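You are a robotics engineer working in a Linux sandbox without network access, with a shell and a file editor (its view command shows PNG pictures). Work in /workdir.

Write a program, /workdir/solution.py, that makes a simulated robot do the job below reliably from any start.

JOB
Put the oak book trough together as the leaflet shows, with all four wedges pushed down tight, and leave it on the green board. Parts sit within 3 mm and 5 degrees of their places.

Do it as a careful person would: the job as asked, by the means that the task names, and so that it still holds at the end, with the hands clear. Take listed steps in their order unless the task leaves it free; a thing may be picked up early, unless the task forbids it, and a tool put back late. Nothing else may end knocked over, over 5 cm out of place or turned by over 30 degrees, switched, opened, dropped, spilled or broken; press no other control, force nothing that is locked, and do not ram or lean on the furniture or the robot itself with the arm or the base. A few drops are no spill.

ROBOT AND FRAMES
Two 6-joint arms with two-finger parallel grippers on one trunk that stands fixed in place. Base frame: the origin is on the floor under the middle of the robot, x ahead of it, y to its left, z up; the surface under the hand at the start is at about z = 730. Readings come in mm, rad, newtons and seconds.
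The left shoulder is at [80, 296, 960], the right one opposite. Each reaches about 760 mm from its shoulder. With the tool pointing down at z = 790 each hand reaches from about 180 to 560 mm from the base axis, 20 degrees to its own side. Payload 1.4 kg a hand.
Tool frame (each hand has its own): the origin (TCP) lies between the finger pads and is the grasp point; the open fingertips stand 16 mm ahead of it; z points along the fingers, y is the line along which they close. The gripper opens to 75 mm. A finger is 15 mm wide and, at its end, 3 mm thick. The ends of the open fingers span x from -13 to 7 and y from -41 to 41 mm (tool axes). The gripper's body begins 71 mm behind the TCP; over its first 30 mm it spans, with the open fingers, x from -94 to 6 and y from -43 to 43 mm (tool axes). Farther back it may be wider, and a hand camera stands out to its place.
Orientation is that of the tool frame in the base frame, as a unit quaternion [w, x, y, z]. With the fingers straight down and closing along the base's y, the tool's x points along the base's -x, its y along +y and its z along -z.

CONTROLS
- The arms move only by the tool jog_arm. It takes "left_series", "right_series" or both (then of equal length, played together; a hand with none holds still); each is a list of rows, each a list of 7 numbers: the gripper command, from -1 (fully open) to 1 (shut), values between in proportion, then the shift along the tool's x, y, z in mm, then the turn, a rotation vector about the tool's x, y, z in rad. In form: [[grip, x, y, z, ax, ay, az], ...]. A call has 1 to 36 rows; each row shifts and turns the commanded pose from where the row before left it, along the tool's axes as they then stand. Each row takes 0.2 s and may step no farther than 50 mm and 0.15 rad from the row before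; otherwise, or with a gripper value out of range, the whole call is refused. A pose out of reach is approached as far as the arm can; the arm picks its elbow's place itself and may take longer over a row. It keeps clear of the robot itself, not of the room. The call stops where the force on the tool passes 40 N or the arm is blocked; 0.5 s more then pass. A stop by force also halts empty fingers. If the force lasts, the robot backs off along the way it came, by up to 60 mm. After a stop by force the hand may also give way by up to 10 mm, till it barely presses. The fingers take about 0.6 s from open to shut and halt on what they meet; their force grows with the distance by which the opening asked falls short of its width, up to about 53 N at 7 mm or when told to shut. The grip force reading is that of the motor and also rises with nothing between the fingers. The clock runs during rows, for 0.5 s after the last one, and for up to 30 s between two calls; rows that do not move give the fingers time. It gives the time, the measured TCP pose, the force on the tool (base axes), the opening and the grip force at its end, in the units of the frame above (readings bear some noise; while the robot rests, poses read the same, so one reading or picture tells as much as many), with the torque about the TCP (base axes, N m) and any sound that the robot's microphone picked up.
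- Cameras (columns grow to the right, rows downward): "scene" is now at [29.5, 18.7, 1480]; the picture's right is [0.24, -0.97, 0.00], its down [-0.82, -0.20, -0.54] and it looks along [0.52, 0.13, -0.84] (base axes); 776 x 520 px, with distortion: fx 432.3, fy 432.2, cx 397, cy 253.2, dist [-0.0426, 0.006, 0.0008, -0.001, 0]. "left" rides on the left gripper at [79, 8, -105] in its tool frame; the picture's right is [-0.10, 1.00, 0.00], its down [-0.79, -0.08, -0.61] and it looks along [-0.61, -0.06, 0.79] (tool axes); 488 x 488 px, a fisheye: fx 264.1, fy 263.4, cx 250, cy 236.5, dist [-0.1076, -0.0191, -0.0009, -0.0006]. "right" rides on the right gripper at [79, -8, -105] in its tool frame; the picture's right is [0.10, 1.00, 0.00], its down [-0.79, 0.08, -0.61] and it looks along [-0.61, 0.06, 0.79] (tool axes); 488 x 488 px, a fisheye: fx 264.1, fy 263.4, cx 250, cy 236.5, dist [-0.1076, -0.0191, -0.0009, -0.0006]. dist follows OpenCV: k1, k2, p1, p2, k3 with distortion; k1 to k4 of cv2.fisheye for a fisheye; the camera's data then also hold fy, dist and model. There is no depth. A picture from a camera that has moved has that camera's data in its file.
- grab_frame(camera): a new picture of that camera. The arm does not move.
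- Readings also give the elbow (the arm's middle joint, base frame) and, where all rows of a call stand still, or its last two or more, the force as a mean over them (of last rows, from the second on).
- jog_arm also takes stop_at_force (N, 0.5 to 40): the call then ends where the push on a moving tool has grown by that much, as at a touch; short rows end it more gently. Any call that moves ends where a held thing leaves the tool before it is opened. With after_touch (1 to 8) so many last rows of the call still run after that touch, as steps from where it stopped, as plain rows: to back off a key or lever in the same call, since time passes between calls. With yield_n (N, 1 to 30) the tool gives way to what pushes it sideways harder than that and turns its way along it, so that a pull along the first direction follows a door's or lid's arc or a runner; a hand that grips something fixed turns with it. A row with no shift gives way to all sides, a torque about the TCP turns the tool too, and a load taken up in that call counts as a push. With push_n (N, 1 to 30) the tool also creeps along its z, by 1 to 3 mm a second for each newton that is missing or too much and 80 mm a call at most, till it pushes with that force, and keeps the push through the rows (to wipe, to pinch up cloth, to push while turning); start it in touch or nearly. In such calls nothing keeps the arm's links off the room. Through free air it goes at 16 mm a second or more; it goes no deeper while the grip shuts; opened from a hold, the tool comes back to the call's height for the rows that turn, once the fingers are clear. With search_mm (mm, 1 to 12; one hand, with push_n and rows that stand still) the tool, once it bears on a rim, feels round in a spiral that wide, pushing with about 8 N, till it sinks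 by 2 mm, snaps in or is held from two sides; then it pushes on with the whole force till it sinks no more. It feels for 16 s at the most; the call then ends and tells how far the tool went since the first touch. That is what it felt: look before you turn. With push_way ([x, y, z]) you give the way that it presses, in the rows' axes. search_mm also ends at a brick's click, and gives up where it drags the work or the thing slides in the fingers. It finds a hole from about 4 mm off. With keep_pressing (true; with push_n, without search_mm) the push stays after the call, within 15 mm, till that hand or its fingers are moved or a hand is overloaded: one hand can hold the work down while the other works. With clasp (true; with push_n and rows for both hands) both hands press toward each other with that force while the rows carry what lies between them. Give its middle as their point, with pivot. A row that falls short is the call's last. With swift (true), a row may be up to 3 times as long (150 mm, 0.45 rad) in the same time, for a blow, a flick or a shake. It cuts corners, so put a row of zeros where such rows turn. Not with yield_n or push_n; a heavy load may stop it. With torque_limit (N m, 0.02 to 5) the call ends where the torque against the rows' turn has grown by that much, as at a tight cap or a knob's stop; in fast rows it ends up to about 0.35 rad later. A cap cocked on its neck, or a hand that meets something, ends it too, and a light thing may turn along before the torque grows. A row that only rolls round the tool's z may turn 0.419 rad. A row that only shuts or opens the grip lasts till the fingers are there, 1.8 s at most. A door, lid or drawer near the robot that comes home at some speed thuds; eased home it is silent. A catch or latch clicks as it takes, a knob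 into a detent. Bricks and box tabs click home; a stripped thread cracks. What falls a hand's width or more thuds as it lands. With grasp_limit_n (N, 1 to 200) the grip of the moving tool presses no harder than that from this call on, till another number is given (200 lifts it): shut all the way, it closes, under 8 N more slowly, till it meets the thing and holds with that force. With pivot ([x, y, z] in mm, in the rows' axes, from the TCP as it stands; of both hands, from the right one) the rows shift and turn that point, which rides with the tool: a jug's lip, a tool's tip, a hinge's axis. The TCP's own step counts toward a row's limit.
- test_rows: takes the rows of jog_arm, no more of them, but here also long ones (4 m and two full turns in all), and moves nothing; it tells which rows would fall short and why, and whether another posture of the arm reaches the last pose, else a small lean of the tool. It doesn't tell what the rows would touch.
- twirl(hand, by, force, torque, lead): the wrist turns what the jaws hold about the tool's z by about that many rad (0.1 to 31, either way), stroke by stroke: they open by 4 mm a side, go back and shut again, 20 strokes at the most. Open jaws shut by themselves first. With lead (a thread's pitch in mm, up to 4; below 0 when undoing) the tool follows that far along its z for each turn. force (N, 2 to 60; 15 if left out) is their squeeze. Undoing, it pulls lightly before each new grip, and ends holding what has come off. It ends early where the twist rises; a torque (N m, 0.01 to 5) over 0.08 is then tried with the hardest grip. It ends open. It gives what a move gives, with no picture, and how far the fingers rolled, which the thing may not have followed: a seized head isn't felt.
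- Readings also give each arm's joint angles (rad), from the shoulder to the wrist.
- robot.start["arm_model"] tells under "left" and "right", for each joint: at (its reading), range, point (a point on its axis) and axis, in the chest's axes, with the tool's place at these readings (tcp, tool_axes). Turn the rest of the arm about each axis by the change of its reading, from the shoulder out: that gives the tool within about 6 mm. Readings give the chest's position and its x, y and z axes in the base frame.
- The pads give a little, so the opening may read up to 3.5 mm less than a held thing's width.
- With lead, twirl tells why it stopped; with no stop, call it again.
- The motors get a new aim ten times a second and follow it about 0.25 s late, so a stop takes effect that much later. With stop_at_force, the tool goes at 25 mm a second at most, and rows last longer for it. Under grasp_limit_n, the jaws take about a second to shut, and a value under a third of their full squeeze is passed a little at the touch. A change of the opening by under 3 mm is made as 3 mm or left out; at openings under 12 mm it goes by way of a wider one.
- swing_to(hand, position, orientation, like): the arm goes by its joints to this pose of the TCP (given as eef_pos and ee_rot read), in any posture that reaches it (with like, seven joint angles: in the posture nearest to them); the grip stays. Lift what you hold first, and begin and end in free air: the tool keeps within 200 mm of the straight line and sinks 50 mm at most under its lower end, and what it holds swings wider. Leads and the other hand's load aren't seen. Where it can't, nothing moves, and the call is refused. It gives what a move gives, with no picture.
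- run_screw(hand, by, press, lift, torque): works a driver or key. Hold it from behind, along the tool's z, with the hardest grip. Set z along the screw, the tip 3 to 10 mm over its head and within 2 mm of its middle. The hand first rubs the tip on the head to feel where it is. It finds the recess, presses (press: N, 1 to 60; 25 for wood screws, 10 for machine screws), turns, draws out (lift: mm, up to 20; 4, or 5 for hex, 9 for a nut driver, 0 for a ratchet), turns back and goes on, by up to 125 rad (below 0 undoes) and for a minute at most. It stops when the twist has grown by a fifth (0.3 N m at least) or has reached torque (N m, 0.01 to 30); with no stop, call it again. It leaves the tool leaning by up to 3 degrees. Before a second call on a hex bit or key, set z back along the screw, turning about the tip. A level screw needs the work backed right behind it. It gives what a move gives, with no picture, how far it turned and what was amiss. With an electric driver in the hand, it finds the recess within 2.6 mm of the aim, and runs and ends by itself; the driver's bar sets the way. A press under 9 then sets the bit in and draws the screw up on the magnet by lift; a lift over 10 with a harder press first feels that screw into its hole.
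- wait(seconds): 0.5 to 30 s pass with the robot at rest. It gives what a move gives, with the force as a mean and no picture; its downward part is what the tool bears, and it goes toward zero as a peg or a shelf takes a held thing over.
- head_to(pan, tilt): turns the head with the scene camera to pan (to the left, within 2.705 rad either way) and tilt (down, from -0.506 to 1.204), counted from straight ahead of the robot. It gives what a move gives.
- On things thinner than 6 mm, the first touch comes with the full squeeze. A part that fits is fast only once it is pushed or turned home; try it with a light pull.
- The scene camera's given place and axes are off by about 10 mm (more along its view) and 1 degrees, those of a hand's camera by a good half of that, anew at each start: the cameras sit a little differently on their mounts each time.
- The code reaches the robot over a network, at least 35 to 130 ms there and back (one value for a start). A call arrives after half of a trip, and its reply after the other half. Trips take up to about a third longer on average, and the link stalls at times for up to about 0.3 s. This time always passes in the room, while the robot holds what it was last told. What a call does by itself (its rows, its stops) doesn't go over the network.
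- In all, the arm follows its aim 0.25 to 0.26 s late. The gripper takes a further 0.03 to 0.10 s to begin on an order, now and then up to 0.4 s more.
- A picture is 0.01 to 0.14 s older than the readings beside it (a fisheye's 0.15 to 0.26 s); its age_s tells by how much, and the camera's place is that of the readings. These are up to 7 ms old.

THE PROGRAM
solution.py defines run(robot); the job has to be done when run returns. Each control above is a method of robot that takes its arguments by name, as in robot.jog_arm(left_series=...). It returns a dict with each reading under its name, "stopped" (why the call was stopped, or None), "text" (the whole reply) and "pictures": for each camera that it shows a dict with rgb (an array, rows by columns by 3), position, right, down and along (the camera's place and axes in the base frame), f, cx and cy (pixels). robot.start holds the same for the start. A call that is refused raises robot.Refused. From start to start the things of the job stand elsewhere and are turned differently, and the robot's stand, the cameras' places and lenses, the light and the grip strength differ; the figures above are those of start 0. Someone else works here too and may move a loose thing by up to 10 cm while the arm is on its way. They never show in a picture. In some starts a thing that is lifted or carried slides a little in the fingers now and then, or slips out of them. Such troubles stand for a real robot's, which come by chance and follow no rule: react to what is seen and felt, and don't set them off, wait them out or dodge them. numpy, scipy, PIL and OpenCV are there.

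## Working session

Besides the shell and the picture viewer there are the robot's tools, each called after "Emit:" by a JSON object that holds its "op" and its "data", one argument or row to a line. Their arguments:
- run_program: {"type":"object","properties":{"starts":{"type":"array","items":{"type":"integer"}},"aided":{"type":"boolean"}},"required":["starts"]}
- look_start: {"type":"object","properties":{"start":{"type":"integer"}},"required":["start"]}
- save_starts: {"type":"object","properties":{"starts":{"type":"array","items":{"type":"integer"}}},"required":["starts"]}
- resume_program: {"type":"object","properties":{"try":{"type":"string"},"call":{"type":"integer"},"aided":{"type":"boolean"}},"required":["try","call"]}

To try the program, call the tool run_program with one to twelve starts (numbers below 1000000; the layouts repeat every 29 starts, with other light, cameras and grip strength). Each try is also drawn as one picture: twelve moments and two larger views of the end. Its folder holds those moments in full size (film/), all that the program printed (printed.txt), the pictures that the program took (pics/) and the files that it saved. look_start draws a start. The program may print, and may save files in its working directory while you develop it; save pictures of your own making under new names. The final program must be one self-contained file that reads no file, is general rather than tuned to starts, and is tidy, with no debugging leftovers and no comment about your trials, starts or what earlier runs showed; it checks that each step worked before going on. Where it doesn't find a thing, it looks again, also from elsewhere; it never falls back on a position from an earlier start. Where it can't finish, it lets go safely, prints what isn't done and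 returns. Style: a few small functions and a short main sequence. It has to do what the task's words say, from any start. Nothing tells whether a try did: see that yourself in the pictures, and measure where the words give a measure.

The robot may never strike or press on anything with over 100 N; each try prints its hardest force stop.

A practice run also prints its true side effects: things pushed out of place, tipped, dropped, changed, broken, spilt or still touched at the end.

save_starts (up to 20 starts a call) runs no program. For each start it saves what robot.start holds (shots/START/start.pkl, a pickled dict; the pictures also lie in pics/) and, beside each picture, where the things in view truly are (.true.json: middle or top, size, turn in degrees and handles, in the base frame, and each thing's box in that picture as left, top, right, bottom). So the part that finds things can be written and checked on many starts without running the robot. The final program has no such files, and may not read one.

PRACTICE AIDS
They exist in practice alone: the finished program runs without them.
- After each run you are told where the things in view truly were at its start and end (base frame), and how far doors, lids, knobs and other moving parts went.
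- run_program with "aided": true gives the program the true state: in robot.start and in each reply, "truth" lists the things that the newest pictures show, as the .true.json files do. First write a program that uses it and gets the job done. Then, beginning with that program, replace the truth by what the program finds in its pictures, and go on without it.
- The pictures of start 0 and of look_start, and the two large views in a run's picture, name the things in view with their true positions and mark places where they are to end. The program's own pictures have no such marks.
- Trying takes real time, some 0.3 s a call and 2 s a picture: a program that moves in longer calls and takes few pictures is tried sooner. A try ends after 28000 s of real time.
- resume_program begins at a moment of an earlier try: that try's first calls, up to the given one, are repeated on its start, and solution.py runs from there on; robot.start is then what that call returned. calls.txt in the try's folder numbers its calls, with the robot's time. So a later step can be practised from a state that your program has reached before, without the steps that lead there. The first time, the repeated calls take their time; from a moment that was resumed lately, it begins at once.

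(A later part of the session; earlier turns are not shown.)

```bash
cd /workdir; for r in runs/044_*; do grep -q CREEP $r/log.txt && { echo $r; grep -E "CREEP|^real" $r/log.txt | cut -c1-200; }; done | head -90; grep -h "^real" runs/044_start153/log.txt
```

```text
runs/044_start156
CREEP 0 [[412.0, 176.0, 774.0], [478.0, 174.0, 840.0], [405.0, -93.0, 776.0], [471.0, -94.0, 841.0], [524.0, -237.0, 755.0]]
real 10.440995693206787
CREEP 1 [[412.0, 176.0, 774.0], [478.0, 174.0, 840.0], [405.0, -93.0, 776.0], [471.0, -94.0, 841.0], [524.0, -237.0, 755.0]]
real 10.090178489685059
CREEP 2 [[412.0, 176.0, 774.0], [478.0, 174.0, 840.0], [405.0, -93.0, 776.0], [471.0, -94.0, 841.0], [524.0, -237.0, 755.0]]
real 10.368322134017944
CREEP 3 [[412.0, 176.0, 774.0], [478.0, 174.0, 840.0], [405.0, -93.0, 776.0], [471.0, -94.0, 841.0], [524.0, -237.0, 755.0]]
real 9.954916000366211
CREEP 4 [[412.0, 176.0, 774.0], [478.0, 174.0, 840.0], [405.0, -93.0, 776.0], [471.0, -94.0, 841.0], [524.0, -237.0, 755.0]]
real 9.999486446380615
CREEP 5 [[412.0, 176.0, 774.0], [478.0, 174.0, 840.0], [405.0, -93.0, 776.0], [471.0, -94.0, 841.0], [524.0, -237.0, 755.0]]
real 10.181321859359741
CREEP 6 [[412.0, 176.0, 774.0], [478.0, 174.0, 840.0], [405.0, -93.0, 776.0], [471.0, -94.0, 841.0], [524.0, -237.0, 755.0]]
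real 10.384698629379272
CREEP 7 [[412.0, 176.0, 774.0], [478.0, 174.0, 840.0], [405.0, -93.0, 776.0], [471.0, -94.0, 841.0], [524.0, -237.0, 755.0]]
real 10.258525371551514
CREEP 8 [[412.0, 176.0, 774.0], [478.0, 174.0, 840.0], [405.0, -93.0, 776.0], [471.0, -94.0, 841.0], [524.0, -237.0, 755.0]]
real 9.897823810577393
CREEP 9 [[412.0, 176.0, 774.0], [478.0, 174.0, 840.0], [405.0, -93.0, 776.0], [471.0, -94.0, 841.0], [524.0, -237.0, 755.0]]
real 9.803265571594238
CREEP 10 [[412.0, 176.0, 774.0], [478.0, 174.0, 840.0], [405.0, -93.0, 776.0], [471.0, -94.0, 841.0], [524.0, -237.0, 755.0]]
real 9.819267988204956
CREEP 11 [[412.0, 176.0, 774.0], [478.0, 174.0, 840.0], [405.0, -93.0, 776.0], [471.0, -94.0, 841.0], [524.0, -237.0, 755.0]]
real 10.122730731964111
CREEP 12 [[412.0, 176.0, 774.0], [478.0, 174.0, 840.0], [405.0, -93.0, 776.0], [471.0, -94.0, 841.0], [524.0, -237.0, 755.0]]
runs/044_start157
CREEP 0 [[389.0, 170.0, 774.0], [455.0, 166.0, 840.0], [374.0, -99.0, 776.0], [440.0, -102.0, 841.0], [436.0, -372.0, 755.0]]
real 12.141170740127563
CREEP 1 [[389.0, 170.0, 774.0], [455.0, 166.0, 840.0], [374.0, -99.0, 776.0], [440.0, -102.0, 841.0], [436.0, -372.0, 755.0]]
real 11.102834224700928
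CREEP 2 [[389.0, 170.0, 774.0], [455.0, 166.0, 840.0], [374.0, -99.0, 776.0], [440.0, -102.0, 841.0], [436.0, -372.0, 755.0]]
real 11.400542736053467
CREEP 3 [[389.0, 170.0, 774.0], [455.0, 166.0, 840.0], [374.0, -99.0, 776.0], [440.0, -102.0, 841.0], [436.0, -372.0, 755.0]]
real 11.057245969772339
CREEP 4 [[389.0, 170.0, 774.0], [455.0, 166.0, 840.0], [374.0, -99.0, 776.0], [440.0, -102.0, 841.0], [436.0, -372.0, 755.0]]
real 10.38896918296814
CREEP 5 [[389.0, 170.0, 774.0], [455.0, 166.0, 840.0], [374.0, -99.0, 776.0], [440.0, -102.0, 841.0], [436.0, -372.0, 755.0]]
real 10.1947181224823
CREEP 6 [[389.0, 170.0, 774.0], [455.0, 166.0, 840.0], [374.0, -99.0, 776.0], [440.0, -102.0, 841.0], [436.0, -372.0, 755.0]]
real 10.092798709869385
CREEP 7 [[389.0, 170.0, 774.0], [455.0, 166.0, 840.0], [374.0, -99.0, 776.0], [440.0, -102.0, 841.0], [436.0, -372.0, 755.0]]
real 10.15133547782898
CREEP 8 [[389.0, 170.0, 774.0], [455.0, 166.0, 840.0], [374.0, -99.0, 776.0], [440.0, -102.0, 841.0], [436.0, -372.0, 755.0]]
real 10.035224676132202
CREEP 9 [[389.0, 170.0, 774.0], [455.0, 166.0, 840.0], [374.0, -99.0, 776.0], [440.0, -102.0, 841.0], [436.0, -372.0, 755.0]]
real 10.219456195831299
CREEP 10 [[389.0, 170.0, 774.0], [455.0, 166.0, 840.0], [374.0, -99.0, 776.0], [440.0, -102.0, 841.0], [436.0, -372.0, 755.0]]
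real 10.539855241775513
CREEP 11 [[389.0, 170.0, 774.0], [455.0, 166.0, 840.0], [374.0, -99.0, 776.0], [440.0, -102.0, 841.0], [436.0, -372.0, 755.0]]
real 10.445011854171753
CREEP 12 [[389.0, 170.0, 774.0], [455.0, 166.0, 840.0], [374.0, -99.0, 776.0], [440.0, -102.0, 841.0], [436.0, -372.0, 755.0]]
runs/044_start159
CREEP 0 [[353.0, 183.0, 774.0], [418.0, 182.0, 840.0], [349.0, -86.0, 776.0], [414.0, -87.0, 842.0], [448.0, -233.0, 755.0]]
real 10.364342212677002
CREEP 1 [[353.0, 183.0, 774.0], [418.0, 182.0, 840.0], [349.0, -86.0, 776.0], [414.0, -87.0, 842.0], [448.0, -233.0, 755.0]]
real 10.301462888717651
CREEP 2 [[353.0, 183.0, 774.0], [418.0, 182.0, 840.0], [349.0, -86.0, 776.0], [414.0, -87.0, 842.0], [448.0, -233.0, 755.0]]
real 10.40632939338684
CREEP 3 [[353.0, 183.0, 774.0], [418.0, 182.0, 840.0], [349.0, -86.0, 776.0], [414.0, -87.0, 842.0], [448.0, -233.0, 755.0]]
real 10.261173963546753
CREEP 4 [[353.0, 183.0, 774.0], [418.0, 182.0, 840.0], [349.0, -86.0, 776.0], [414.0, -87.0, 842.0], [448.0, -233.0, 755.0]]
real 10.214641332626343
CREEP 5 [[353.0, 183.0, 774.0], [418.0, 182.0, 840.0], [349.0, -86.0, 776.0], [414.0, -87.0, 842.0], [448.0, -233.0, 755.0]]
real 10.584407806396484
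CREEP 6 [[353.0, 183.0, 774.0], [418.0, 182.0, 840.0], [349.0, -86.0, 776.0], [414.0, -87.0, 842.0], [448.0, -233.0, 755.0]]
real 10.5712890625
CREEP 7 [[353.0, 183.0, 774.0], [418.0, 182.0, 840.0], [349.0, -86.0, 776.0], [414.0, -87.0, 842.0], [448.0, -233.0, 755.0]]
real 10.438430547714233
CREEP 8 [[353.0, 183.0, 774.0], [418.0, 182.0, 840.0], [349.0, -86.0, 776.0], [414.0, -87.0, 842.0], [448.0, -233.0, 755.0]]
real 10.294451475143433
CREEP 9 [[353.0, 183.0, 774.0], [418.0, 182.0, 840.0], [349.0, -86.0, 776.0], [414.0, -87.0, 842.0], [448.0, -233.0, 755.0]]
real 10.617432594299316
CREEP 10 [[353.0, 183.0, 774.0], [418.0, 182.0, 840.0], [349.0, -86.0, 776.0], [414.0, -87.0, 842.0], [448.0, -233.0, 755.0]]
real 10.289185047149658
CREEP 11 [[353.0, 183.0, 774.0], [418.0, 182.0, 840.0], [349.0, -86.0, 776.0], [414.0, -87.0, 842.0], [448.0, -233.0, 755.0]]
real 10.66155457496643
CREEP 12 [[353.0, 183.0, 774.0], [418.0, 182.0, 840.0], [349.0, -86.0, 776.0], [414.0, -87.0, 842.0], [448.0, -233.0, 755.0]]
real 11.255418539047241
real 10.937096357345581
```

```bash
cd /workdir; cut -c1-190 runs/044_start151/log.txt | grep -v "aim\|misfit" | head -70
```

```text
park left hand
park right hand
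search shelf
    found True 0.98 [437.98 127.92 749.     0.     0.     0.4 ]
search rail
    found True 0.99 [297.46 126.7  762.     0.     0.     0.28]
search end
    found True 0.99 [ 434.35 -117.74  740.      0.      0.      0.03]
search end
    found True 0.99 [431.74 373.18 740.     0.     0.     0.76]
search block
    found True 1.00 [ 404.99 -208.18  740.      0.      0.      0.21]
join shelf
  choose best_grasp [   0.    -25.      9.   -104.09  104.09   37.89] 1.00 (0.0s)
take right hand shelf
  choose come_near [ 438.2   102.96  823.   -104.53  103.76   38.04] 1.00 (0.0s)
  look 0 t=31 (0.3s) 0.94 r[ 7.4 -0.2 -3.  -1.3 -1.1 -0.1] s0.96/228 r0.85/123 e0.97/141
  look 1 t=34 (0.2s) 0.99 r[ 1.  -1.   0.6 -0.1  0.1 -0.2] s0.99/212 r0.99/68 e0.97/144
  look 2 t=39 (0.2s) 0.91 r[ 2.4 -0.8  0.   0.1  0.1  0.2] s0.95/161 r1.00/59 e0.95/128
lift right hand 25
  look 3 t=42 (0.2s) 0.97 r[-1.7 -0.8 -1.  -0.2  0.1 -0.2] s0.99/160 r0.97/71 e0.91/92
  choose best_grasp [-18.   0.  98.   0. 145.   0.] 1.00 (0.0s)
take left hand end
  choose come_near [376.56 373.82 961.24  -0.92 145.     0.29] 1.00 (0.0s)
  look 4 t=48 (0.2s) 0.97 l[-1.   1.1 -3.4  0.1  0.  -0.2] s0.97/131 e0.58/12 e1.00/74
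  look 5 t=51 (0.2s) 0.96 l[0.8 0.1 0.1 0.1 0.1 0.2] s0.99/139 r1.00/22 e0.83/88
  look 6 t=55 (0.2s) 0.98 l[ 0.7 -1.1  0.6  0.1  0.1 -0.1] s1.00/133 e0.92/90
  look 7 t=61 (0.2s) 0.98 l[0.3 0.1 0.4 0.  0.2 0.2] s0.98/131 e0.98/98
bring_together shelf
  choose bring_together [432.06 347.17 740.     0.     0.     0.32] 0.60 (2.3s)
lift left hand 8
  look 8 t=67 (0.2s) 1.00 l[-0.3  0.  -0.6 -0.2  0.  -0.1] s0.99/131 e1.00/155
  look 9 t=69 (0.7s) 1.00 l[-0.   0.2  0.7  0.1 -0.2 -0. ] s1.00/141 e0.99/160
PRINT While putting the shelf on: the end has slid in the left hand
recover False
set_aside left hand
  choose set_aside [440.12 349.69 740.     0.     0.    -0.66] 1.00 (0.0s)
  look 10 t=71 (0.2s) 1.00 l[-0.6 -0.2 -1.3  0.1  0.2 -0. ] s0.99/137 e1.00/161
  look 11 t=74 (0.2s) 0.99 l[ 0.2 -0.1  0.4 -0.  -0.1 -0.1] s0.99/140 e0.99/161
release left hand
  look 12 t=79 (0.2s) 0.95 l[-0.3 -1.3  0.4 -0.1  0.  -0.2] s1.00/139 e0.88/169
park left hand
find_again
search end
    found True 0.98 [437.08 350.16 740.     0.     0.     0.08]
search end
    found True 0.92 [437.6  351.19 739.27   0.14   0.21   0.19]
search block
    found True 0.70 [ 405.06 -208.35  740.      0.      0.      0.23]
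set_aside right hand
  choose set_aside [436.76 126.07 749.     0.     0.     0.39] 1.00 (0.0s)
  look 13 t=88 (0.2s) 0.97 r[ 1.8 -1.1  0.2 -0.2 -0.1  0.3] s0.98/160 r0.97/70 e0.98/83 e1.00/82
  look 14 t=91 (0.2s) 0.94 r[ 1.2 -0.3  0.8  0.3 -0.1  0.1] s0.97/161 r1.00/66 e0.96/93 e0.98/89
release right hand
  look 15 t=96 (0.3s) 0.97 r[-0.9  0.5 -0.6 -0.   0.  -0.1] s0.97/229 r0.99/80 e0.98/50 e0.94/133
park right hand
find_again
join shelf
  choose best_grasp [   0.    -25.      9.   -111.63  111.63   27.83] 0.97 (0.0s)
take right hand shelf
  choose come_near [ 435.35  100.88  823.05 -111.73  111.52   27.95] 1.00 (0.0s)
  look 16 t=111 (0.4s) 0.87 r[ 0.4  2.   0.1  0.1 -0.2 -0.2] s0.94/238 r0.60/141 e0.91/137 e0.92/83
  look 17 t=114 (0.2s) 0.96 r[-1.2  1.3  0.7 -0.2 -0.2 -0. ] s0.99/250 r0.87/116 e0.97/115 e0.95/106
  look 18 t=119 (0.2s) 0.97 r[-0.1 -1.  -0.6  0.2  0.   0.1] s0.99/231 r1.00/58 e0.93/94 e0.94/84
lift right hand 25
  look 19 t=123 (0.2s) 0.97 r[-0.3 -0.7 -0.8 -0.2  0.4 -0. ] s1.00/223 r0.99/88 e0.90/59 e0.87/52
  choose best_grasp [-18.   0.  98.   0. 145.   0.] 1.00 (0.0s)
take left hand end
  choose come_near [383.23 350.23 921.27   0.31 145.18   0.44] 1.00 (0.0s)
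  look 20 t=128 (0.2s) 0.97 l[ 1.   2.  -0.7  0.1 -0.   0.3] s0.99/144 e0.91/78 e0.97/69
```

```bash
cd /workdir; cut -c1-170 runs/044_start151/log.txt | grep -v "aim\|misfit" | grep -n "" | grep -E "PRINT|join|fasten|take|release|choose|search|found|move_block|lay_by|put_down|hand_over|park|SOUND|relocate|make_room" | sed -n 38,150p; grep "trough end" runs/044_start151/truth.txt | awk '$6+0<0 || $7+0<0' | head
```

```text
67:  choose best_grasp [-18.   0.  98.   0. 145.   0.] 1.00 (0.0s)
68:take left hand end
69:  choose come_near [383.23 350.23 921.27   0.31 145.18   0.44] 1.00 (0.0s)
75:  choose bring_together [402.5  267.   740.     0.     0.    10.32] 1.00 (0.6s)
76:  choose make_way  1.00 (0.0s)
79:  choose travel  0.79 (2.3s)
103:release right hand
107:fasten left hand shelf
110:  choose best_grasp [-55.   0.  24.   0. 165.   0.] 1.00 (0.0s)
111:take right hand block
112:  choose come_near [ 335.   -215.36  856.79    1.44  164.99   -0.19] 1.00 (0.0s)
119:  choose draw_wedge [ 405.2  -212.99  740.      0.      0.     -7.68] 1.00 (0.0s)
120:move_block
121:put_down right hand
126:release right hand
129:take right hand wedge
130:  choose come_near [ 335.38 -257.57  834.32 -109.07  -94.94  -44.51] 1.00 (0.0s)
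137:lay_by shelf
138:  choose lay_by [402.8  267.48 740.     0.     0.     9.98] 1.00 (0.0s)
139:put_down left hand
142:release left hand
145:hand_over right hand left hand
146:  choose hand_over  0.98 (0.0s)
147:  choose make_way  1.00 (0.0s)
149:take left hand wedge
150:  choose come_near [362.9  -37.38 921.16 100.53 101.84 -42.9 ] 1.00 (0.0s)
155:release right hand
178:release left hand
182:join rail
183:  choose best_grasp [   0.    -25.      9.   -111.63  111.63   27.83] 1.00 (0.0s)
184:take right hand rail
185:  choose come_near [ 298.41  103.47  836.   -112.2   111.16   27.97] 1.00 (0.0s)
192:  choose best_grasp [-18.   0.  98.   0. 145.   0.] 1.00 (0.0s)
193:take left hand end
194:  choose come_near [351.91 243.99 891.94  -9.5  145.14  11.82] 1.00 (0.0s)
200:  choose bring_together [372.73 226.83 740.     0.     0.    10.32] 1.00 (0.1s)
201:  choose make_way  1.00 (0.0s)
230:release right hand
234:fasten left hand rail
237:take right hand wedge
238:  choose come_near [ 375.37 -263.22  834.43 -108.81  -94.86  -44.77] 1.00 (0.0s)
245:lay_by rail
246:  choose lay_by [369.   224.14 740.     0.     0.    10.51] 1.00 (0.0s)
247:put_down left hand
250:release left hand
253:hand_over right hand left hand
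254:  choose hand_over  1.00 (0.0s)
255:  choose make_way  1.00 (0.0s)
257:take left hand wedge
258:  choose come_near [403.98 -37.1  919.11 100.6  101.55 -42.54] 1.00 (0.0s)
263:release right hand
288:release left hand
292:join end
293:  choose best_grasp [-18.   0.  98.   0. 130.   0.] -4.59 (0.0s)
294:  choose best_grasp [-18.   0.  98.   0. 145.   0.] 1.00 (0.0s)
295:  choose best_grasp [-18.   0.  98.   0. 130.   0.] -4.59 (0.0s)
296:relocate left hand end
297:take left hand end
298:  choose come_near [382.94 345.4  921.24  -0.67 145.     0.21] 1.00 (0.0s)
301:search end
302:    found False 0.00 [438.22 345.91 740.     0.     0.     0.53]
305:search end
306:    found False 0.00 [438.27 348.4  740.     0.     0.     0.42]
309:search end
310:    found False 0.00 [438.27 348.4  740.     0.     0.     0.42]
313:search end
314:    found False 0.00 [438.27 348.4  740.     0.     0.     0.42]
315:PRINT While putting the end on: the end is not where it was
317:park left hand
318:park right hand
320:search end
321:    found True 0.72 [434.18 -80.19 749.    89.6    9.99   9.99]
322:join end
323:  choose best_grasp  -inf (0.0s)
324:  choose best_grasp  -inf (0.0s)
325:  choose best_grasp  -inf (0.0s)
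326:make_room end
327:  choose best_grasp [-55.   0.  24.   0. 165.   0.] -1.22 (0.0s)
328:  choose best_grasp [-55.   0.  24.   0. 165.   0.] 1.00 (0.0s)
329:relocate right hand block
330:take right hand block
331:  choose come_near [ 331.61 -203.2   855.81   11.12  164.38   -3.12] 1.00 (0.0s)
338:  choose relocate [ 360.08 -193.24  739.46   -1.16   -0.1   -23.68] -0.07 (0.6s)
339:put_down right hand
344:release right hand
347:park right hand
348:PRINT While putting the end on: the right hand cannot get at the end
350:park left hand
351:park right hand
353:search end
354:    found True 0.87 [435.16 -68.88 749.    89.96   3.09   3.09]
355:join end
356:  choose best_grasp  -inf (0.0s)
357:  choose best_grasp  -inf (0.0s)
358:  choose best_grasp  -inf (0.0s)
359:make_room end
360:  choose best_grasp [-55.   0.  24.   0. 165.   0.] 0.04 (0.0s)
361:  choose best_grasp [-55.   0.  24.   0. 165.   0.] -0.72 (0.0s)
362:relocate left hand block
363:take left hand block
364:  choose come_near [ 290.5  -163.24  857.71   33.76  161.71   -6.3 ] 1.00 (0.0s)
371:  choose relocate [477.28 307.42 741.28  -1.28  -0.01 -23.68] 1.00 (0.7s)
372:put_down left hand
375:  choose travel  0.50 (3.2s)
378:release left hand
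381:park left hand
382:PRINT While putting the end on: the right hand cannot get at the end
384:park left hand
385:park right hand
387:search end
388:    found True 0.88 [434.94 -68.75 749.    89.96   3.28   3.28]
389:join end
390:  choose best_grasp  -inf (0.0s)
0 10.7 trough end [ 428. -123.  808.] [18.0, 140.0, 135.0] -90.0
16 102.5 trough end [ 428. -137.  765.] [18.0, 140.0, 135.0] -84.0
24 146.5 trough end [ 432. -160.  768.] [18.0, 140.0, 135.0] -84.0
40 230.5 trough end [ 430. -158.  768.] [18.0, 140.0, 135.0] -86.0
41 232.4 trough end [ 430. -153.  768.] [18.0, 140.0, 135.0] -88.0
42 235.7 trough end [ 432. -152.  767.] [18.0, 140.0, 135.0] -87.0
47 263.5 trough end [ 432. -151.  767.] [18.0, 140.0, 135.0] -87.0
87 477.0 trough end [ 432. -151.  767.] [18.0, 140.0, 135.0] -87.0
110 622.0 trough end [ 431. -150.  768.] [18.0, 140.0, 135.0] -88.0
111 625.4 trough end [ 433. -141.  749.] [18.0, 140.0, 135.0] -6.0
```

```bash
cd /workdir; head -40 runs/044_start151/truth.txt | grep -E "trough (end|shelf|rail)|block" | cut -c1-120; sed -n 1,80p runs/044_start151/calls.txt | awk '{printf "%s:%s:%s ", $1,$2,$4} END{print ""}'; ls runs/044_start151/pics | head -30 | tr '\n' ' '; ls runs/044_start151/film; grep SOUND runs/044_start151/log.txt
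```

```text
0 10.7 trough shelf [432. 122. 749.] [328.0, 58.0, 18.0] -90.0
0 10.7 trough rail [292. 122. 762.] [328.0, 18.0, 44.0] -90.0
0 10.7 trough end [427. 367. 808.] [18.0, 140.0, 135.0] -90.0
0 10.7 trough end [ 428. -123.  808.] [18.0, 140.0, 135.0] -90.0
0 10.7 wedge block [ 398. -213.  755.] [44.0, 170.0, 30.0] -90.0
0 10.7 spindle block [ 540. -435.  741.] [50.0, 100.0, 22.0] -90.0
3 42.5 trough shelf [431. 121. 765.] [328.0, 58.0, 18.0] -90.0
8 66.6 trough shelf [431. 121. 766.] [328.0, 58.0, 18.0] -90.0
8 66.6 trough end [429. 369. 816.] [18.0, 140.0, 135.0] -91.0
9 68.9 trough end [434. 345. 808.] [18.0, 140.0, 135.0] -91.0
10 71.3 trough end [435. 345. 814.] [18.0, 140.0, 135.0] -91.0
11 74.3 trough end [432. 344. 808.] [18.0, 140.0, 135.0] -91.0
13 83.2 trough shelf [431. 122. 766.] [328.0, 58.0, 18.0] -90.0
13 87.6 trough shelf [431. 121. 760.] [328.0, 58.0, 18.0] -90.0
14 91.3 trough shelf [429. 120. 750.] [328.0, 58.0, 18.0] -90.0
15 96.1 trough shelf [429. 120. 749.] [328.0, 58.0, 18.0] -90.0
16 102.5 trough end [ 428. -137.  765.] [18.0, 140.0, 135.0] -84.0
16 102.5 wedge block [ 399. -218.  755.] [44.0, 170.0, 30.0] -92.0
19 122.7 trough shelf [426. 117. 761.] [328.0, 58.0, 18.0] -90.0
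22 135.8 trough shelf [426. 117. 762.] [328.0, 58.0, 18.0] -90.0
24 146.5 trough shelf [413.  47. 772.] [328.0, 58.0, 18.0] -81.0
24 146.5 trough end [435. 345. 817.] [18.0, 140.0, 135.0] -91.0
1:1.4:jog_arm 2:6.2:jog_arm 3:7.6:jog_arm 4:10.7:jog_arm 5:10.8:grab_frame 6:19.8:grab_frame 7:20.9:grab_frame 8:29.9:jog_arm 9:31.1:jog_arm 10:31.3:grab_frame 11:33.1:jog_arm 12:34.3:jog_arm 13:34.4:grab_frame 14:36.9:jog_arm 15:37.9:jog_arm 16:39.0:jog_arm 17:39.1:grab_frame 18:40.7:jog_arm 19:42.5:jog_arm 20:42.6:grab_frame 21:46.4:jog_arm 22:47.8:jog_arm 23:48.0:grab_frame 24:50.0:jog_arm 25:51.3:jog_arm 26:51.4:grab_frame 27:53.2:jog_arm 28:54.3:jog_arm 29:55.3:jog_arm 30:55.4:grab_frame 31:57.9:jog_arm 32:58.9:jog_arm 33:60.0:jog_arm 34:61.0:jog_arm 35:61.1:grab_frame 36:62.8:jog_arm 37:66.6:jog_arm 38:66.7:grab_frame 39:68.9:jog_arm 40:69.0:grab_frame 41:71.3:jog_arm 42:71.5:grab_frame 43:73.1:jog_arm 44:74.3:jog_arm 45:74.5:grab_frame 46:76.0:jog_arm 47:77.4:jog_arm 48:79.2:jog_arm 49:79.3:grab_frame 50:83.2:jog_arm 51:83.4:grab_frame 52:87.6:jog_arm 53:87.7:grab_frame 54:89.8:jog_arm 55:91.3:jog_arm 56:91.4:grab_frame 57:92.9:jog_arm 58:94.3:jog_arm 59:96.1:jog_arm 60:96.2:grab_frame 61:102.5:jog_arm 62:102.6:grab_frame 63:109.7:jog_arm 64:110.9:jog_arm 65:111.0:grab_frame 66:113.3:jog_arm 67:114.4:jog_arm 68:114.5:grab_frame 69:117.1:jog_arm 70:118.1:jog_arm 71:119.1:jog_arm 72:119.2:grab_frame 73:120.8:jog_arm 74:122.7:jog_arm 75:122.8:grab_frame 76:126.7:jog_arm 77:127.9:jog_arm 78:128.0:grab_frame 79:129.6:jog_arm 80:130.8:jog_arm 
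000_left.json 000_left.png 000_right.json 000_right.png 000_scene.json 000_scene.png 006_scene.json 006_scene.png 007_left.json 007_left.png 009_right.json 009_right.png 013_right.json 013_right.png 016_right.json 016_right.png 021_right.json 021_right.png 025_right.json 025_right.png 029_left.json 029_left.png 032_left.json 032_left.png 037_left.json 037_left.png 043_left.json 043_left.png 047_left.json 047_left.png 00_0s.png
01_43s.png
02_79s.png
03_110s.png
04_161s.png
05_216s.png
06_345s.png
07_424s.png
08_555s.png
09_628s.png
10_699s.png
11_780s.png
```

View /workdir/runs/044_start151/film.png

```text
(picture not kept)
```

```bash
cd /workdir; cut -c1-175 runs/044_start152/log.txt | grep -v " aim\|misfit" | grep -n "" | grep -E "PRINT|join|fasten|release|search|found|move_block|lay_by|hand_over|SOUND|relocate|make_room|drive|push|tilt|FED|gauge|recover" | sed -n 6,150p
```

```text
8:    found True 0.98 [ 489.66 -239.1   740.      0.      0.      1.41]
9:search end
10:    found True 0.94 [474.04 251.78 740.     0.     0.     2.11]
11:search block
12:    found True 0.98 [ 461.81 -330.29  740.      0.      0.      1.53]
13:join shelf
36:PRINT While putting the shelf on: the arm was stopped: stopped in row 4 (right hand): the held thing left the tool; the commanded pose is now the measured one
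37:recover False
40:release left hand
44:search shelf
45:    found True 1.00 [456.5   24.69 750.14  -0.03   0.2    2.98]
46:join shelf
51:search shelf
52:    found True 0.99 [399.31 -20.38 748.9   -0.01   0.15   3.02]
72:    push 2.0 moved [-0.23  3.1   0.31] [-0.07 -4.46  0.34]
74:  FED shelf True
78:       tilt -0.2 s L32.9 [-0.8 -2.1]
81:       tilt -0.1 s L17.9 [-0.7 -2.7]
84:       tilt -0.1 s L3.7 [-2.  -0.3]
87:       tilt -0.1 s L-0.1 [-1.3  1.6]
89:       tilt -0.1 s L0.2 [-1.6  2. ]
90:release right hand
92:       tilt 1.5 s L2.3 [-0.7 -3.3]
94:fasten left hand shelf
101:       tilt 1.7 s L2.3 [-0.9 -4.1]
105:move_block
109:PRINT While wedging the shelf on the left: the arm was stopped: stopped in row 8 (right hand): the held thing left the tool; the commanded pose is now the measured one
110:recover False
114:release left hand
116:       tilt 4.5 s L1.0 [-1.4 -8.4]
119:search block
120:    found True 0.96 [ 442.73 -308.25  742.28   -0.03   -0.96  -15.97]
121:fasten left hand shelf
127:       tilt 4.7 s L0.5 [-0.8 -7.7]
132:lay_by shelf
133:hand_over right hand left hand
134:  choose hand_over  1.00 (0.0s)
139:       tilt 4.8 s L0.7 [-2.4 -7.6]
142:release right hand
144:       tilt 4.9 s L0.7 [-2.4 -7.6]
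148:       tilt 4.3 s L0.7 [-1.7 -9.8]
151:       tilt 4.2 s L1.0 [-1.2 -9.7]
153:       tilt 4.1 s L0.9 [ -1.  -10.5]
154:    push 2.0 moved [ 0.75 -0.82 -0.54] 
156:       tilt 4.0 s L1.3 [ -0.7 -11. ]
157:    push 3.5 moved [-0.81  3.2  -7.82] 
159:       tilt 3.9 s L1.3 [  0.9 -11.1]
160:  FED wedge True
161:drive left hand shelf
163:    push 9.1 moved [ 0.28 -2.09 -1.98] 
165:       tilt 5.6 s L0.6 [ 0.  -3.3] ws+1 7.6
166:    push 14.1 moved [-1.25  0.09 -2.48] 
168:       tilt 6.3 s L0.5 [0.4 0.1] ws+1 5.0
169:    push 18.2 moved [ 0.02 -0.15 -1.44] 
171:       tilt 6.4 s L0.4 [0.3 0.2] ws+1 4.0
172:    push 14.1 moved [ 0.02 -0.24 -0.58] 
174:       tilt 6.5 s L0.3 [0.8 0.6] ws+1 3.3
175:    push 18.2 moved [-0.12 -0.06 -0.94] 
177:       tilt 6.5 s L0.2 [1.6 0.3] ws+1 2.5
178:PRINT While wedging the shelf on the left: the wedge does not go down
179:recover False
181:release left hand
183:       tilt 5.9 s L-0.2 [ 0.6 -2.1] ws+1 2.8
186:fasten left hand shelf
190:       tilt 5.9 s L-0.1 [-0.6 -2.5] ws+1 2.8
191:    gauge 1.5 0.78/32
194:drive left hand shelf
195:    push 9.1 moved [-0.54 -0.24 -3.13] 
197:       tilt 5.7 s L-0.0 [-0.8 -3.3] ws+1 -1.4
198:    push 14.1 moved [ 0.3   1.19 -1.34] 
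200:       tilt 5.6 s L0.0 [-0.8 -3.4] ws+1 -2.3
201:release left hand
203:       tilt 5.5 s L-0.1 [-0.8 -3.9] ws+1 -1.9
205:join rail
210:       tilt 5.9 s L0.0 [-1.2 -2.6] ws+1 -1.9
219:       tilt 6.3 s L0.1 [-0.   0.8] ws+1 -1.9
232:       tilt 6.4 s L-0.0 [-1.4  0.3] ws+1 -1.7
234:       tilt 6.3 s L-0.0 [-1.6 -0.1] ws+1 -1.7
235:    push 2.0 moved [0.04 3.69 1.04] [-1.41 -5.35  0.52]
237:       tilt 5.7 s L-0.0 [-1.7 -1.5] ws+1 -1.7
238:  FED rail True
242:       tilt 6.0 s L-0.1 [-1.9 -1.1] r L27.3 [ 2.6 -0.5] ws+1 -1.7
245:       tilt 6.0 s L-0.0 [-2.2 -1. ] r L14.4 [1.4 1.1] ws+1 -1.7
248:       tilt 6.0 s L-0.0 [-2.1 -1.1] r L0.6 [1.7 0.1] ws+1 -1.8
250:       tilt 6.0 s L-0.1 [-2.4 -1. ] r L0.5 [ 1.5 -0.6] ws+1 -1.7
251:release right hand
253:       tilt 6.8 s L-0.1 [-1.3  1.4] r L1.5 [ 2.4 -6.4] ws+1 -1.8
255:fasten left hand rail
261:       tilt 6.8 s L0.0 [-0.9  0.9] r L1.4 [ 2.  -6.2] ws+1 -1.8
266:PRINT While wedging the rail on the left: the wedge has slid in the right hand
267:recover False
270:release left hand
272:       tilt 8.2 s L0.2 [0.4 9.5] r L1.3 [  3.8 -11.9] ws+1 -1.8
278:release right hand
280:       tilt 8.4 s L0.2 [ 0.  11.4] r L1.4 [  5.3 -12.9] ws+1 -1.8
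283:search wedge
284:    found True 1.00 [ 478.02 -224.86  744.81   41.97  -96.22 -101.69]
285:fasten left hand rail
287:lay_by rail
292:relocate left hand wedge
296:       tilt 7.8 s L0.4 [0.2 8.9] r L0.9 [  2.9 -13.2] ws+1 -1.7
302:  choose relocate [ 473.56 -214.33  744.81   41.66  -96.5  -101.99] 0.96 (0.0s)
308:release left hand
310:       tilt 7.7 s L0.4 [-0.7  8.7] r L0.7 [  3.6 -14.1] ws+1 -1.7
316:       tilt 8.1 s L0.4 [-0.1 10. ] r L1.0 [  4.  -13.8] ws+1 -1.7
321:hand_over right hand left hand
322:  choose hand_over  1.00 (0.0s)
327:       tilt 7.9 s L0.5 [-0.6  8.1] r L0.9 [  4.  -14.6] ws+1 -1.7
332:release right hand
334:       tilt 7.9 s L0.5 [-1.   8.1] r L0.9 [  5.5 -14.3] ws+1 -1.7
337:       tilt 8.0 s L0.5 [-1.5  7.8] r L0.9 [  3.3 -13.6] ws+1 -1.7
340:       tilt 7.8 s L0.4 [-2.3  6.6] r L0.8 [  2.9 -13.3] ws+1 -1.6
342:       tilt 7.7 s L0.3 [-3.   5.8] r L0.8 [  2.4 -13. ] ws+1 -1.6
343:    push 2.0 moved [0.41 0.47 0.53] 
345:       tilt 7.7 s L0.2 [-2.3  5.7] r L0.8 [ -1.1 -13. ] ws+1 -1.6
346:    push 3.5 moved [ 0.3   0.36 -0.57] 
348:       tilt 7.7 s L0.1 [-2.3  6. ] r L0.8 [ -2.1 -12.8] ws+1 -1.6
349:    push 5.0 moved [ 0.32  0.93 -0.77] 
351:       tilt 7.6 s L0.1 [-2.4  5.8] r L0.9 [ -2.8 -12.8] ws+1 -1.6
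352:  FED wedge False
355:       tilt 7.5 s L0.1 [-2.5  5.3] r L0.9 [ -3.1 -12.8] ws+1 -1.6
357:       tilt 7.6 s L0.1 [-2.9  5.7] r L0.8 [ -2.9 -12.6] ws+1 -1.6
358:    push 2.0 moved [0.75 0.34 0.08] 
360:       tilt 7.6 s L0.0 [-3.   6.2] r L0.9 [ -3.8 -12.6] ws+1 -1.6
361:    push 3.5 moved [-0.47 -1.33  0.16] 
363:       tilt 7.6 s L0.0 [-3.1  6.3] r L0.9 [ -4.  -12.6] ws+1 -1.6
364:    push 5.0 moved [ 0.65  1.25 -1.06] 
366:       tilt 7.7 s L0.0 [-2.8  7. ] r L0.9 [ -4.3 -12.6] ws+1 -1.6
367:  FED wedge False
370:       tilt 7.6 s L0.1 [-3.2  6.1] r L0.9 [ -4.8 -12.6] ws+1 -1.6
372:       tilt 7.5 s L0.1 [-3.3  6. ] r L1.0 [ -5.3 -12.7] ws+1 -1.6
373:    push 2.0 moved [0.55 0.58 0.24] 
375:       tilt 7.6 s L0.1 [-3.2  6.8] r L1.0 [ -5.8 -12.8] ws+1 -1.6
376:    push 3.5 moved [ 1.01  1.43 -0.21] 
378:       tilt 7.7 s L0.1 [-3.3  7. ] r L1.1 [ -6.3 -12.9] ws+1 -1.6
379:    push 5.0 moved [ 0.09  0.37 -0.33] 
381:       tilt 7.6 s L0.0 [-3.   6.8] r L1.1 [ -6.3 -13.1] ws+1 -1.6
382:  FED wedge False
385:       tilt 7.6 s L0.0 [-2.9  6.7] r L1.1 [ -6.1 -13.1] ws+1 -1.6
387:       tilt 7.4 s L0.0 [-2.6  5.9] r L1.1 [ -6.4 -13. ] ws+1 -1.6
388:    push 2.0 moved [ 3.6  -1.15 -0.07] 
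390:       tilt 7.6 s L0.0 [-2.8  7. ] r L1.1 [ -6.4 -12.9] ws+1 -1.6
391:  FED wedge False
394:       tilt 7.6 s L-0.0 [-3.   6.6] r L1.1 [ -6.1 -12.8] ws+1 -1.6
396:       tilt 7.5 s L0.0 [-3.2  6.3] r L1.1 [ -5.9 -13. ] ws+1 -1.6
```

```bash
cd /workdir; cut -c1-175 runs/044_start154/log.txt | grep -v " aim\|misfit" | awk '/fasten right hand shelf/{f=1} f' | grep -E "PRINT|join|fasten|release|search|found|choose|SOUND|drive|push|tilt|FED|gauge|recover" | sed -n 1,110p
```

```text
fasten right hand shelf
  choose come_near [ 442.82 -272.05  858.05  -92.94  107.38   37.34] 1.00 (0.0s)
       tilt -0.3 s L0.0 [ 1.4 -1.9] R0.4 r L0.1 [ 1.7 -1.4] R1.4 ws+1 -2.3 wr+1 -1.5
  choose make_way  1.00 (0.0s)
       tilt -0.5 s L0.1 [ 1.3 -1.9] R-0.1 r L0.2 [ 1.8 -1.5] R-0.2 ws+1 -2.3 wr+1 -1.5
       tilt -0.5 s L0.1 [ 1.3 -2. ] R-0.1 r L0.2 [ 1.6 -1.6] R0.1 ws+1 -2.3 wr+1 -1.5
       tilt -0.5 s L0.1 [ 1.3 -2. ] R-0.2 r L0.1 [ 1.5 -1.6] R0.1 ws+1 -2.3 wr+1 -1.5
    push 2.0 moved [-0.43 -2.1  -4.29] 
       tilt -0.6 s L0.1 [ 1.3 -2. ] R-0.1 r L0.1 [ 1.4 -1.6] R0.5 ws+1 -2.3 wr+1 -1.5
  FED wedge True
drive right hand shelf
    push 9.1 moved [-0.43  0.07 -1.03] 
       tilt -0.8 s L0.1 [ 1.3 -2. ] R0.6 r L0.0 [ 1.1 -1.6] R0.9 ws+1 -2.3 ws-1 15.1 wr+1 -1.5
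    push 14.1 moved [-0.67  0.28 -1.47] 
       tilt -0.8 s L0.1 [ 1.3 -2. ] R0.5 r L-0.0 [ 0.9 -1.6] R0.8 ws+1 -2.3 ws-1 12.5 wr+1 -1.5
    push 18.2 moved [-1.06 -0.54 -2.  ] 
       tilt -0.8 s L0.1 [ 1.3 -2. ] R0.4 r L-0.1 [ 0.9 -1.6] R1.0 ws+1 -2.3 ws-1 11.0 wr+1 -1.5
    push 14.1 moved [-0.84  0.57 -0.8 ] 
       tilt -0.8 s L0.1 [ 1.3 -2. ] R0.4 r L-0.1 [ 0.9 -1.6] R1.1 ws+1 -2.3 ws-1 10.1 wr+1 -1.5
    push 18.2 moved [-0.47 -0.3  -0.67] 
       tilt -0.8 s L0.1 [ 1.3 -2. ] R0.2 r L-0.1 [ 0.8 -1.6] R1.0 ws+1 -2.3 ws-1 9.6 wr+1 -1.5
PRINT While wedging the shelf on the right: the wedge does not go down
recover False
release right hand
       tilt -0.8 s L0.1 [ 1.3 -2. ] R0.1 r L-0.1 [ 0.7 -1.7] R1.0 ws+1 -2.3 ws-1 9.8 wr+1 -1.5
fasten right hand shelf
  choose come_near [ 357.27 -105.89  863.06 -104.5    94.35   45.15] 1.00 (0.0s)
       tilt 0.0 s L0.3 [-4.7  1. ] R0.6 r L0.7 [-5.   1.2] R0.6 ws+1 -2.3 ws-1 9.8 wr+1 -1.5
    gauge 1.5 0.70/33
drive right hand shelf
    push 9.1 moved [-0.92 -0.08 -2.96] 
       tilt 0.1 s L0.3 [-4.7  1. ] R-0.1 r L0.7 [-4.9  1. ] R1.2 ws+1 -2.3 ws-1 -0.7 wr+1 -1.5
    push 14.1 moved [-0.36  0.24 -0.59] 
       tilt 0.1 s L0.3 [-4.7  1. ] R-0.0 r L0.7 [-4.9  0.9] R1.2 ws+1 -2.3 ws-1 -1.8 wr+1 -1.5
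release right hand
       tilt 0.1 s L0.3 [-4.7  1. ] R-0.3 r L0.7 [-4.9  1. ] R1.2 ws+1 -2.3 ws-1 -1.5 wr+1 -1.5
fasten right hand rail
  choose come_near [ 482.26 -278.93  857.27  -92.83  105.96   38.76] 1.00 (0.0s)
       tilt -0.0 s L0.3 [-4.7  1. ] R-0.1 r L0.7 [-4.9  1. ] R1.4 ws+1 -2.3 ws-1 -1.5 wr+1 -1.5
       tilt 0.1 s L0.4 [-4.9  0.9] R-0.2 r L0.8 [-4.9  1. ] R0.2 ws+1 -2.3 ws-1 -1.5 wr+1 -1.5
       tilt 0.3 s L0.4 [-5.1  1. ] R-0.4 r L0.8 [-4.9  1.2] R-1.0 ws+1 -2.3 ws-1 -1.5 wr+1 -1.5
       tilt 0.4 s L0.4 [-5.3  1.3] R-0.3 r L0.8 [-5.2  1.5] R-0.9 ws+1 -2.3 ws-1 -1.5 wr+1 -1.5
    push 2.0 moved [ 0.03 -3.16 -7.08] 
       tilt 0.5 s L0.4 [-5.6  1.6] R-0.3 r L0.8 [-5.6  1.9] R-0.8 ws+1 -2.3 ws-1 -1.5 wr+1 -1.5
  FED wedge True
drive right hand rail
    push 9.1 moved [-0.12 -0.02 -0.29] 
       tilt 0.5 s L0.4 [-5.5  1.6] R-0.2 r L0.8 [-5.5  1.9] R-0.5 ws+1 -2.3 ws-1 -1.5 wr+1 -1.5 wr-1 10.4
    push 14.1 moved [-0.32 -0.23 -0.77] 
       tilt 0.6 s L0.4 [-5.5  1.6] R-0.2 r L0.8 [-5.4  2. ] R-0.3 ws+1 -2.3 ws-1 -1.5 wr+1 -1.5 wr-1 10.4
    push 18.2 moved [-0.14  0.01 -0.4 ] 
       tilt 0.6 s L0.4 [-5.4  1.6] R-0.1 r L0.7 [-5.3  2. ] R-0.3 ws+1 -2.3 ws-1 -1.5 wr+1 -1.5 wr-1 10.5
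    push 14.1 moved [-0.07 -0.24 -0.05] 
       tilt 0.6 s L0.4 [-5.4  1.7] R-0.2 r L0.7 [-5.3  2.1] R-0.6 ws+1 -2.3 ws-1 -1.5 wr+1 -1.5 wr-1 10.5
    push 18.2 moved [-0.59  0.81 -0.31] 
       tilt 0.6 s L0.4 [-5.4  1.7] R-0.1 r L0.7 [-5.2  2.1] R-0.4 ws+1 -2.3 ws-1 -1.5 wr+1 -1.5 wr-1 10.5
PRINT While wedging the rail on the right: the wedge does not go down
recover False
release right hand
       tilt 0.6 s L0.4 [-5.4  1.7] R-0.0 r L0.7 [-5.1  2.3] R-0.5 ws+1 -2.3 ws-1 -1.5 wr+1 -1.5 wr-1 11.8
fasten right hand rail
  choose come_near [ 415.23  -88.71  929.68 -102.37   92.94   44.06] 1.00 (0.0s)
       tilt 0.3 s L0.3 [-1.8  0.3] R-0.1 r L0.3 [-1.7  0.7] R-0.3 ws+1 -2.3 ws-1 -1.5 wr+1 -1.5 wr-1 11.8
    gauge 0.0 0.93/28
drive right hand rail
    push 9.1 moved [-0.42 -0.18 -1.51] 
       tilt 0.2 s L0.3 [-1.9  0.3] R-0.5 r L0.3 [-1.7  1. ] R-0.1 ws+1 -2.3 ws-1 -1.4 wr+1 -1.5 wr-1 -1.3
    push 14.1 moved [-0.15  0.72 -0.15] 
       tilt 0.2 s L0.3 [-1.8  0.3] R-0.5 r L0.3 [-1.7  1. ] R-0.0 ws+1 -2.3 ws-1 -1.4 wr+1 -1.5 wr-1 -1.4
release right hand
       tilt 0.3 s L0.3 [-2.   0.5] R-0.3 r L0.2 [-1.8  1.3] R-0.4 ws+1 -2.3 ws-1 -1.4 wr+1 -1.5 wr-1 -0.4
fasten left hand shelf
  choose come_near [319.62 306.7  848.61  93.15 100.83 -43.19] 1.00 (0.0s)
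PRINT While wedging the shelf on the left: the left hand cannot reach its place
recover False
fasten left hand shelf
  choose come_near [316.88 308.1  848.48  92.63 101.08 -42.71] 1.00 (0.0s)
PRINT While wedging the shelf on the left: the left hand cannot reach its place
recover True
fasten left hand shelf
  choose come_near [316.82 308.15 848.52  92.65 101.13 -42.64] 1.00 (0.0s)
PRINT While wedging the shelf on the left: the left hand cannot reach its place
recover True
fasten left hand shelf
  choose come_near [316.85 308.26 848.49  92.67 101.19 -42.62] 1.00 (0.0s)
PRINT While wedging the shelf on the left: the left hand cannot reach its place
```

```bash
cd /workdir; grep -E "wedge \[" runs/044_start154/truth.txt | awk '$2>690' | awk '{print $1,$2,$5,$6,$7,$8}' | tr -d '[]' | awk '$4<20' | head -40 | tr '\n' ';'; echo; grep -nE "look (1[3-6][0-9]) " runs/044_start154/log.txt | awk '{print $3,$4}' | tr '\n' ' '; echo; grep -E "trough shelf" runs/044_start152/truth.txt | head -14 | cut -c1-90;  grep -E "dark wedge" runs/044_start152/truth.txt | awk '{print $1,$2,$5,$6,$7,$8}' | tr -d '[]' | awk '$4>100 && $5<815' | tr '\n' ';'
```

```text
131 729.5  450. -201. 817.;132 733.5 361. -69. 844. 17.0,;133 735.8 358. -45. 829. 17.0,;134 739.8 358. -40. 822. 17.0,;135 751.6 357. -41. 811. 17.0,;136 759.5 357. -37. 791. 17.0,;137 767.3 357. -33. 788. 17.0,;138 775.0 355. -34. 787. 17.0,;139 786.0 354. -34. 786. 17.0,;140 797.0 353. -34. 785. 17.0,;141 809.7 352. -32. 778. 17.0,;142 814.1  492. -206. 777.;144 833.6 352. -30. 778. 17.0,;145 841.8 350. -26. 778. 17.0,;146 849.5 349. -21. 777. 17.0,;147 854.2 349. -21. 775. 17.0,;148 857.5 349. -21. 774. 17.0,;149 861.9 349. -20. 774. 17.0,;153 881.8  489. -206. 813.;154 884.8 412. -44. 918. 17.0,;155 887.0 413. -25. 899. 17.0,;156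 894.8 416. -19. 889. 17.0,;157 903.8 414. -19. 878. 17.0,;158 911.8 349. -20. 775. 17.0,;158 911.8 414. -15. 853. 17.0,;159 919.4 415. -15. 853. 17.0,;160 927.2 415. -14. 853. 17.0,;161 938.2 349. -20. 776. 17.0,;163 955.3 348. -19. 776. 17.0,;163 955.3 413. -13. 842. 17.0,;166 979.5 413. -12. 842. 17.0,;167 987.4 348. -15. 776. 17.0,;167 987.4 414. -8. 842. 17.0,;168 995.3 349. -10. 776. 17.0,;168 995.3 415. -3. 842. 17.0,;169 1000.0 348. -10. 776. 17.0,;169 1000.0 414. -3. 841. 17.0,;170 1003.3 413. -3. 841. 17.0,;171 1007.8 347. -10. 776. 17.0,;
130 t=726 131 t=730 132 t=734 133 t=736 134 t=740 135 t=752 136 t=760 137 t=767 138 t=775 139 t=786 140 t=797 141 t=810 142 t=820 143 t=824 144 t=834 145 t=842 146 t=850 147 t=854 148 t=858 149 t=862 150 t=867 151 t=872 152 t=878 153 t=882 154 t=885 155 t=887 156 t=895 157 t=904 158 t=912 159 t=919 160 t=927 161 t=938 162 t=950 163 t=955 164 t=965 165 t=970 166 t=980 167 t=987 168 t=995 169 t=1000 
0 12.4 trough shelf [470.   5. 749.] [328.0, 58.0, 18.0] -89.0
4 48.2 trough shelf [467.   3. 765.] [328.0, 58.0, 18.0] -89.0
6 58.0 trough shelf [467.   3. 766.] [328.0, 58.0, 18.0] -89.0
11 75.0 trough shelf [467.   3. 767.] [328.0, 58.0, 18.0] -89.0
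12 91.9 trough shelf [441.  23. 749.] [328.0, 58.0, 18.0] -88.0
13 105.0 trough shelf [383. -22. 749.] [328.0, 58.0, 18.0] -88.0
17 121.9 trough shelf [382. -23. 769.] [328.0, 58.0, 18.0] -88.0
20 135.3 trough shelf [382. -23. 770.] [328.0, 58.0, 18.0] -88.0
22 147.0 trough shelf [445.  16. 784.] [328.0, 58.0, 18.0] -88.0
23 148.6 trough shelf [444.  36. 782.] [328.0, 58.0, 18.0] -88.0
24 156.0 trough shelf [441.  48. 780.] [328.0, 58.0, 18.0] -90.0
25 168.7 trough shelf [437.  58. 780.] [328.0, 58.0, 18.0] -91.0
26 171.3 trough shelf [444.  71. 779.] [328.0, 58.0, 18.0] -89.0
27 173.6 trough shelf [443.  85. 779.] [328.0, 58.0, 18.0] -89.0
52 326.3 443. 240. 787. 17.0,;53 329.7 443. 239. 784. 17.0,;54 333.2 443. 239. 783. 17.0,;56 347.4 443. 239. 782. 17.0,;57 359.6 443. 239. 780. 17.0,;61 382.7 442. 239. 777. 17.0,;62 386.2 442. 239. 776. 17.0,;71 432.7 442. 239. 782. 17.0,;72 437.1 380. 185. 787. 17.0,;73 440.7 375. 188. 778. 17.0,;75 446.7 375. 187. 778. 17.0,;76 459.5 376. 184. 779. 17.0,;77 462.0 376. 184. 778. 17.0,;86 499.0 376. 183. 779. 17.0,;87 503.8 376. 182. 779. 17.0,;111 646.3 376. 182. 779. 17.0,;112 654.8 376. 181. 780. 17.0,;113 667.2 376. 181. 781. 17.0,;114 674.4 376. 181. 782. 17.0,;116 683.0 377. 181. 782. 17.0,;118 702.6 377. 181. 783. 17.0,;131 785.4 377. 181. 784. 17.0,;140 854.9 378. 181. 784. 17.0,;143 881.8 378. 180. 784. 17.0,;146 900.8 378. 180. 785. 17.0,;157 988.9 379. 180. 785. 17.0,;158 996.0 379. 180. 786. 17.0,;162 1010.0 379. 179. 786. 17.0,;172 1087.8 380. 179. 786. 17.0,;176 1116.6 380. 179. 787. 17.0,;181 1160.2 380. 178. 787. 17.0,;
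```

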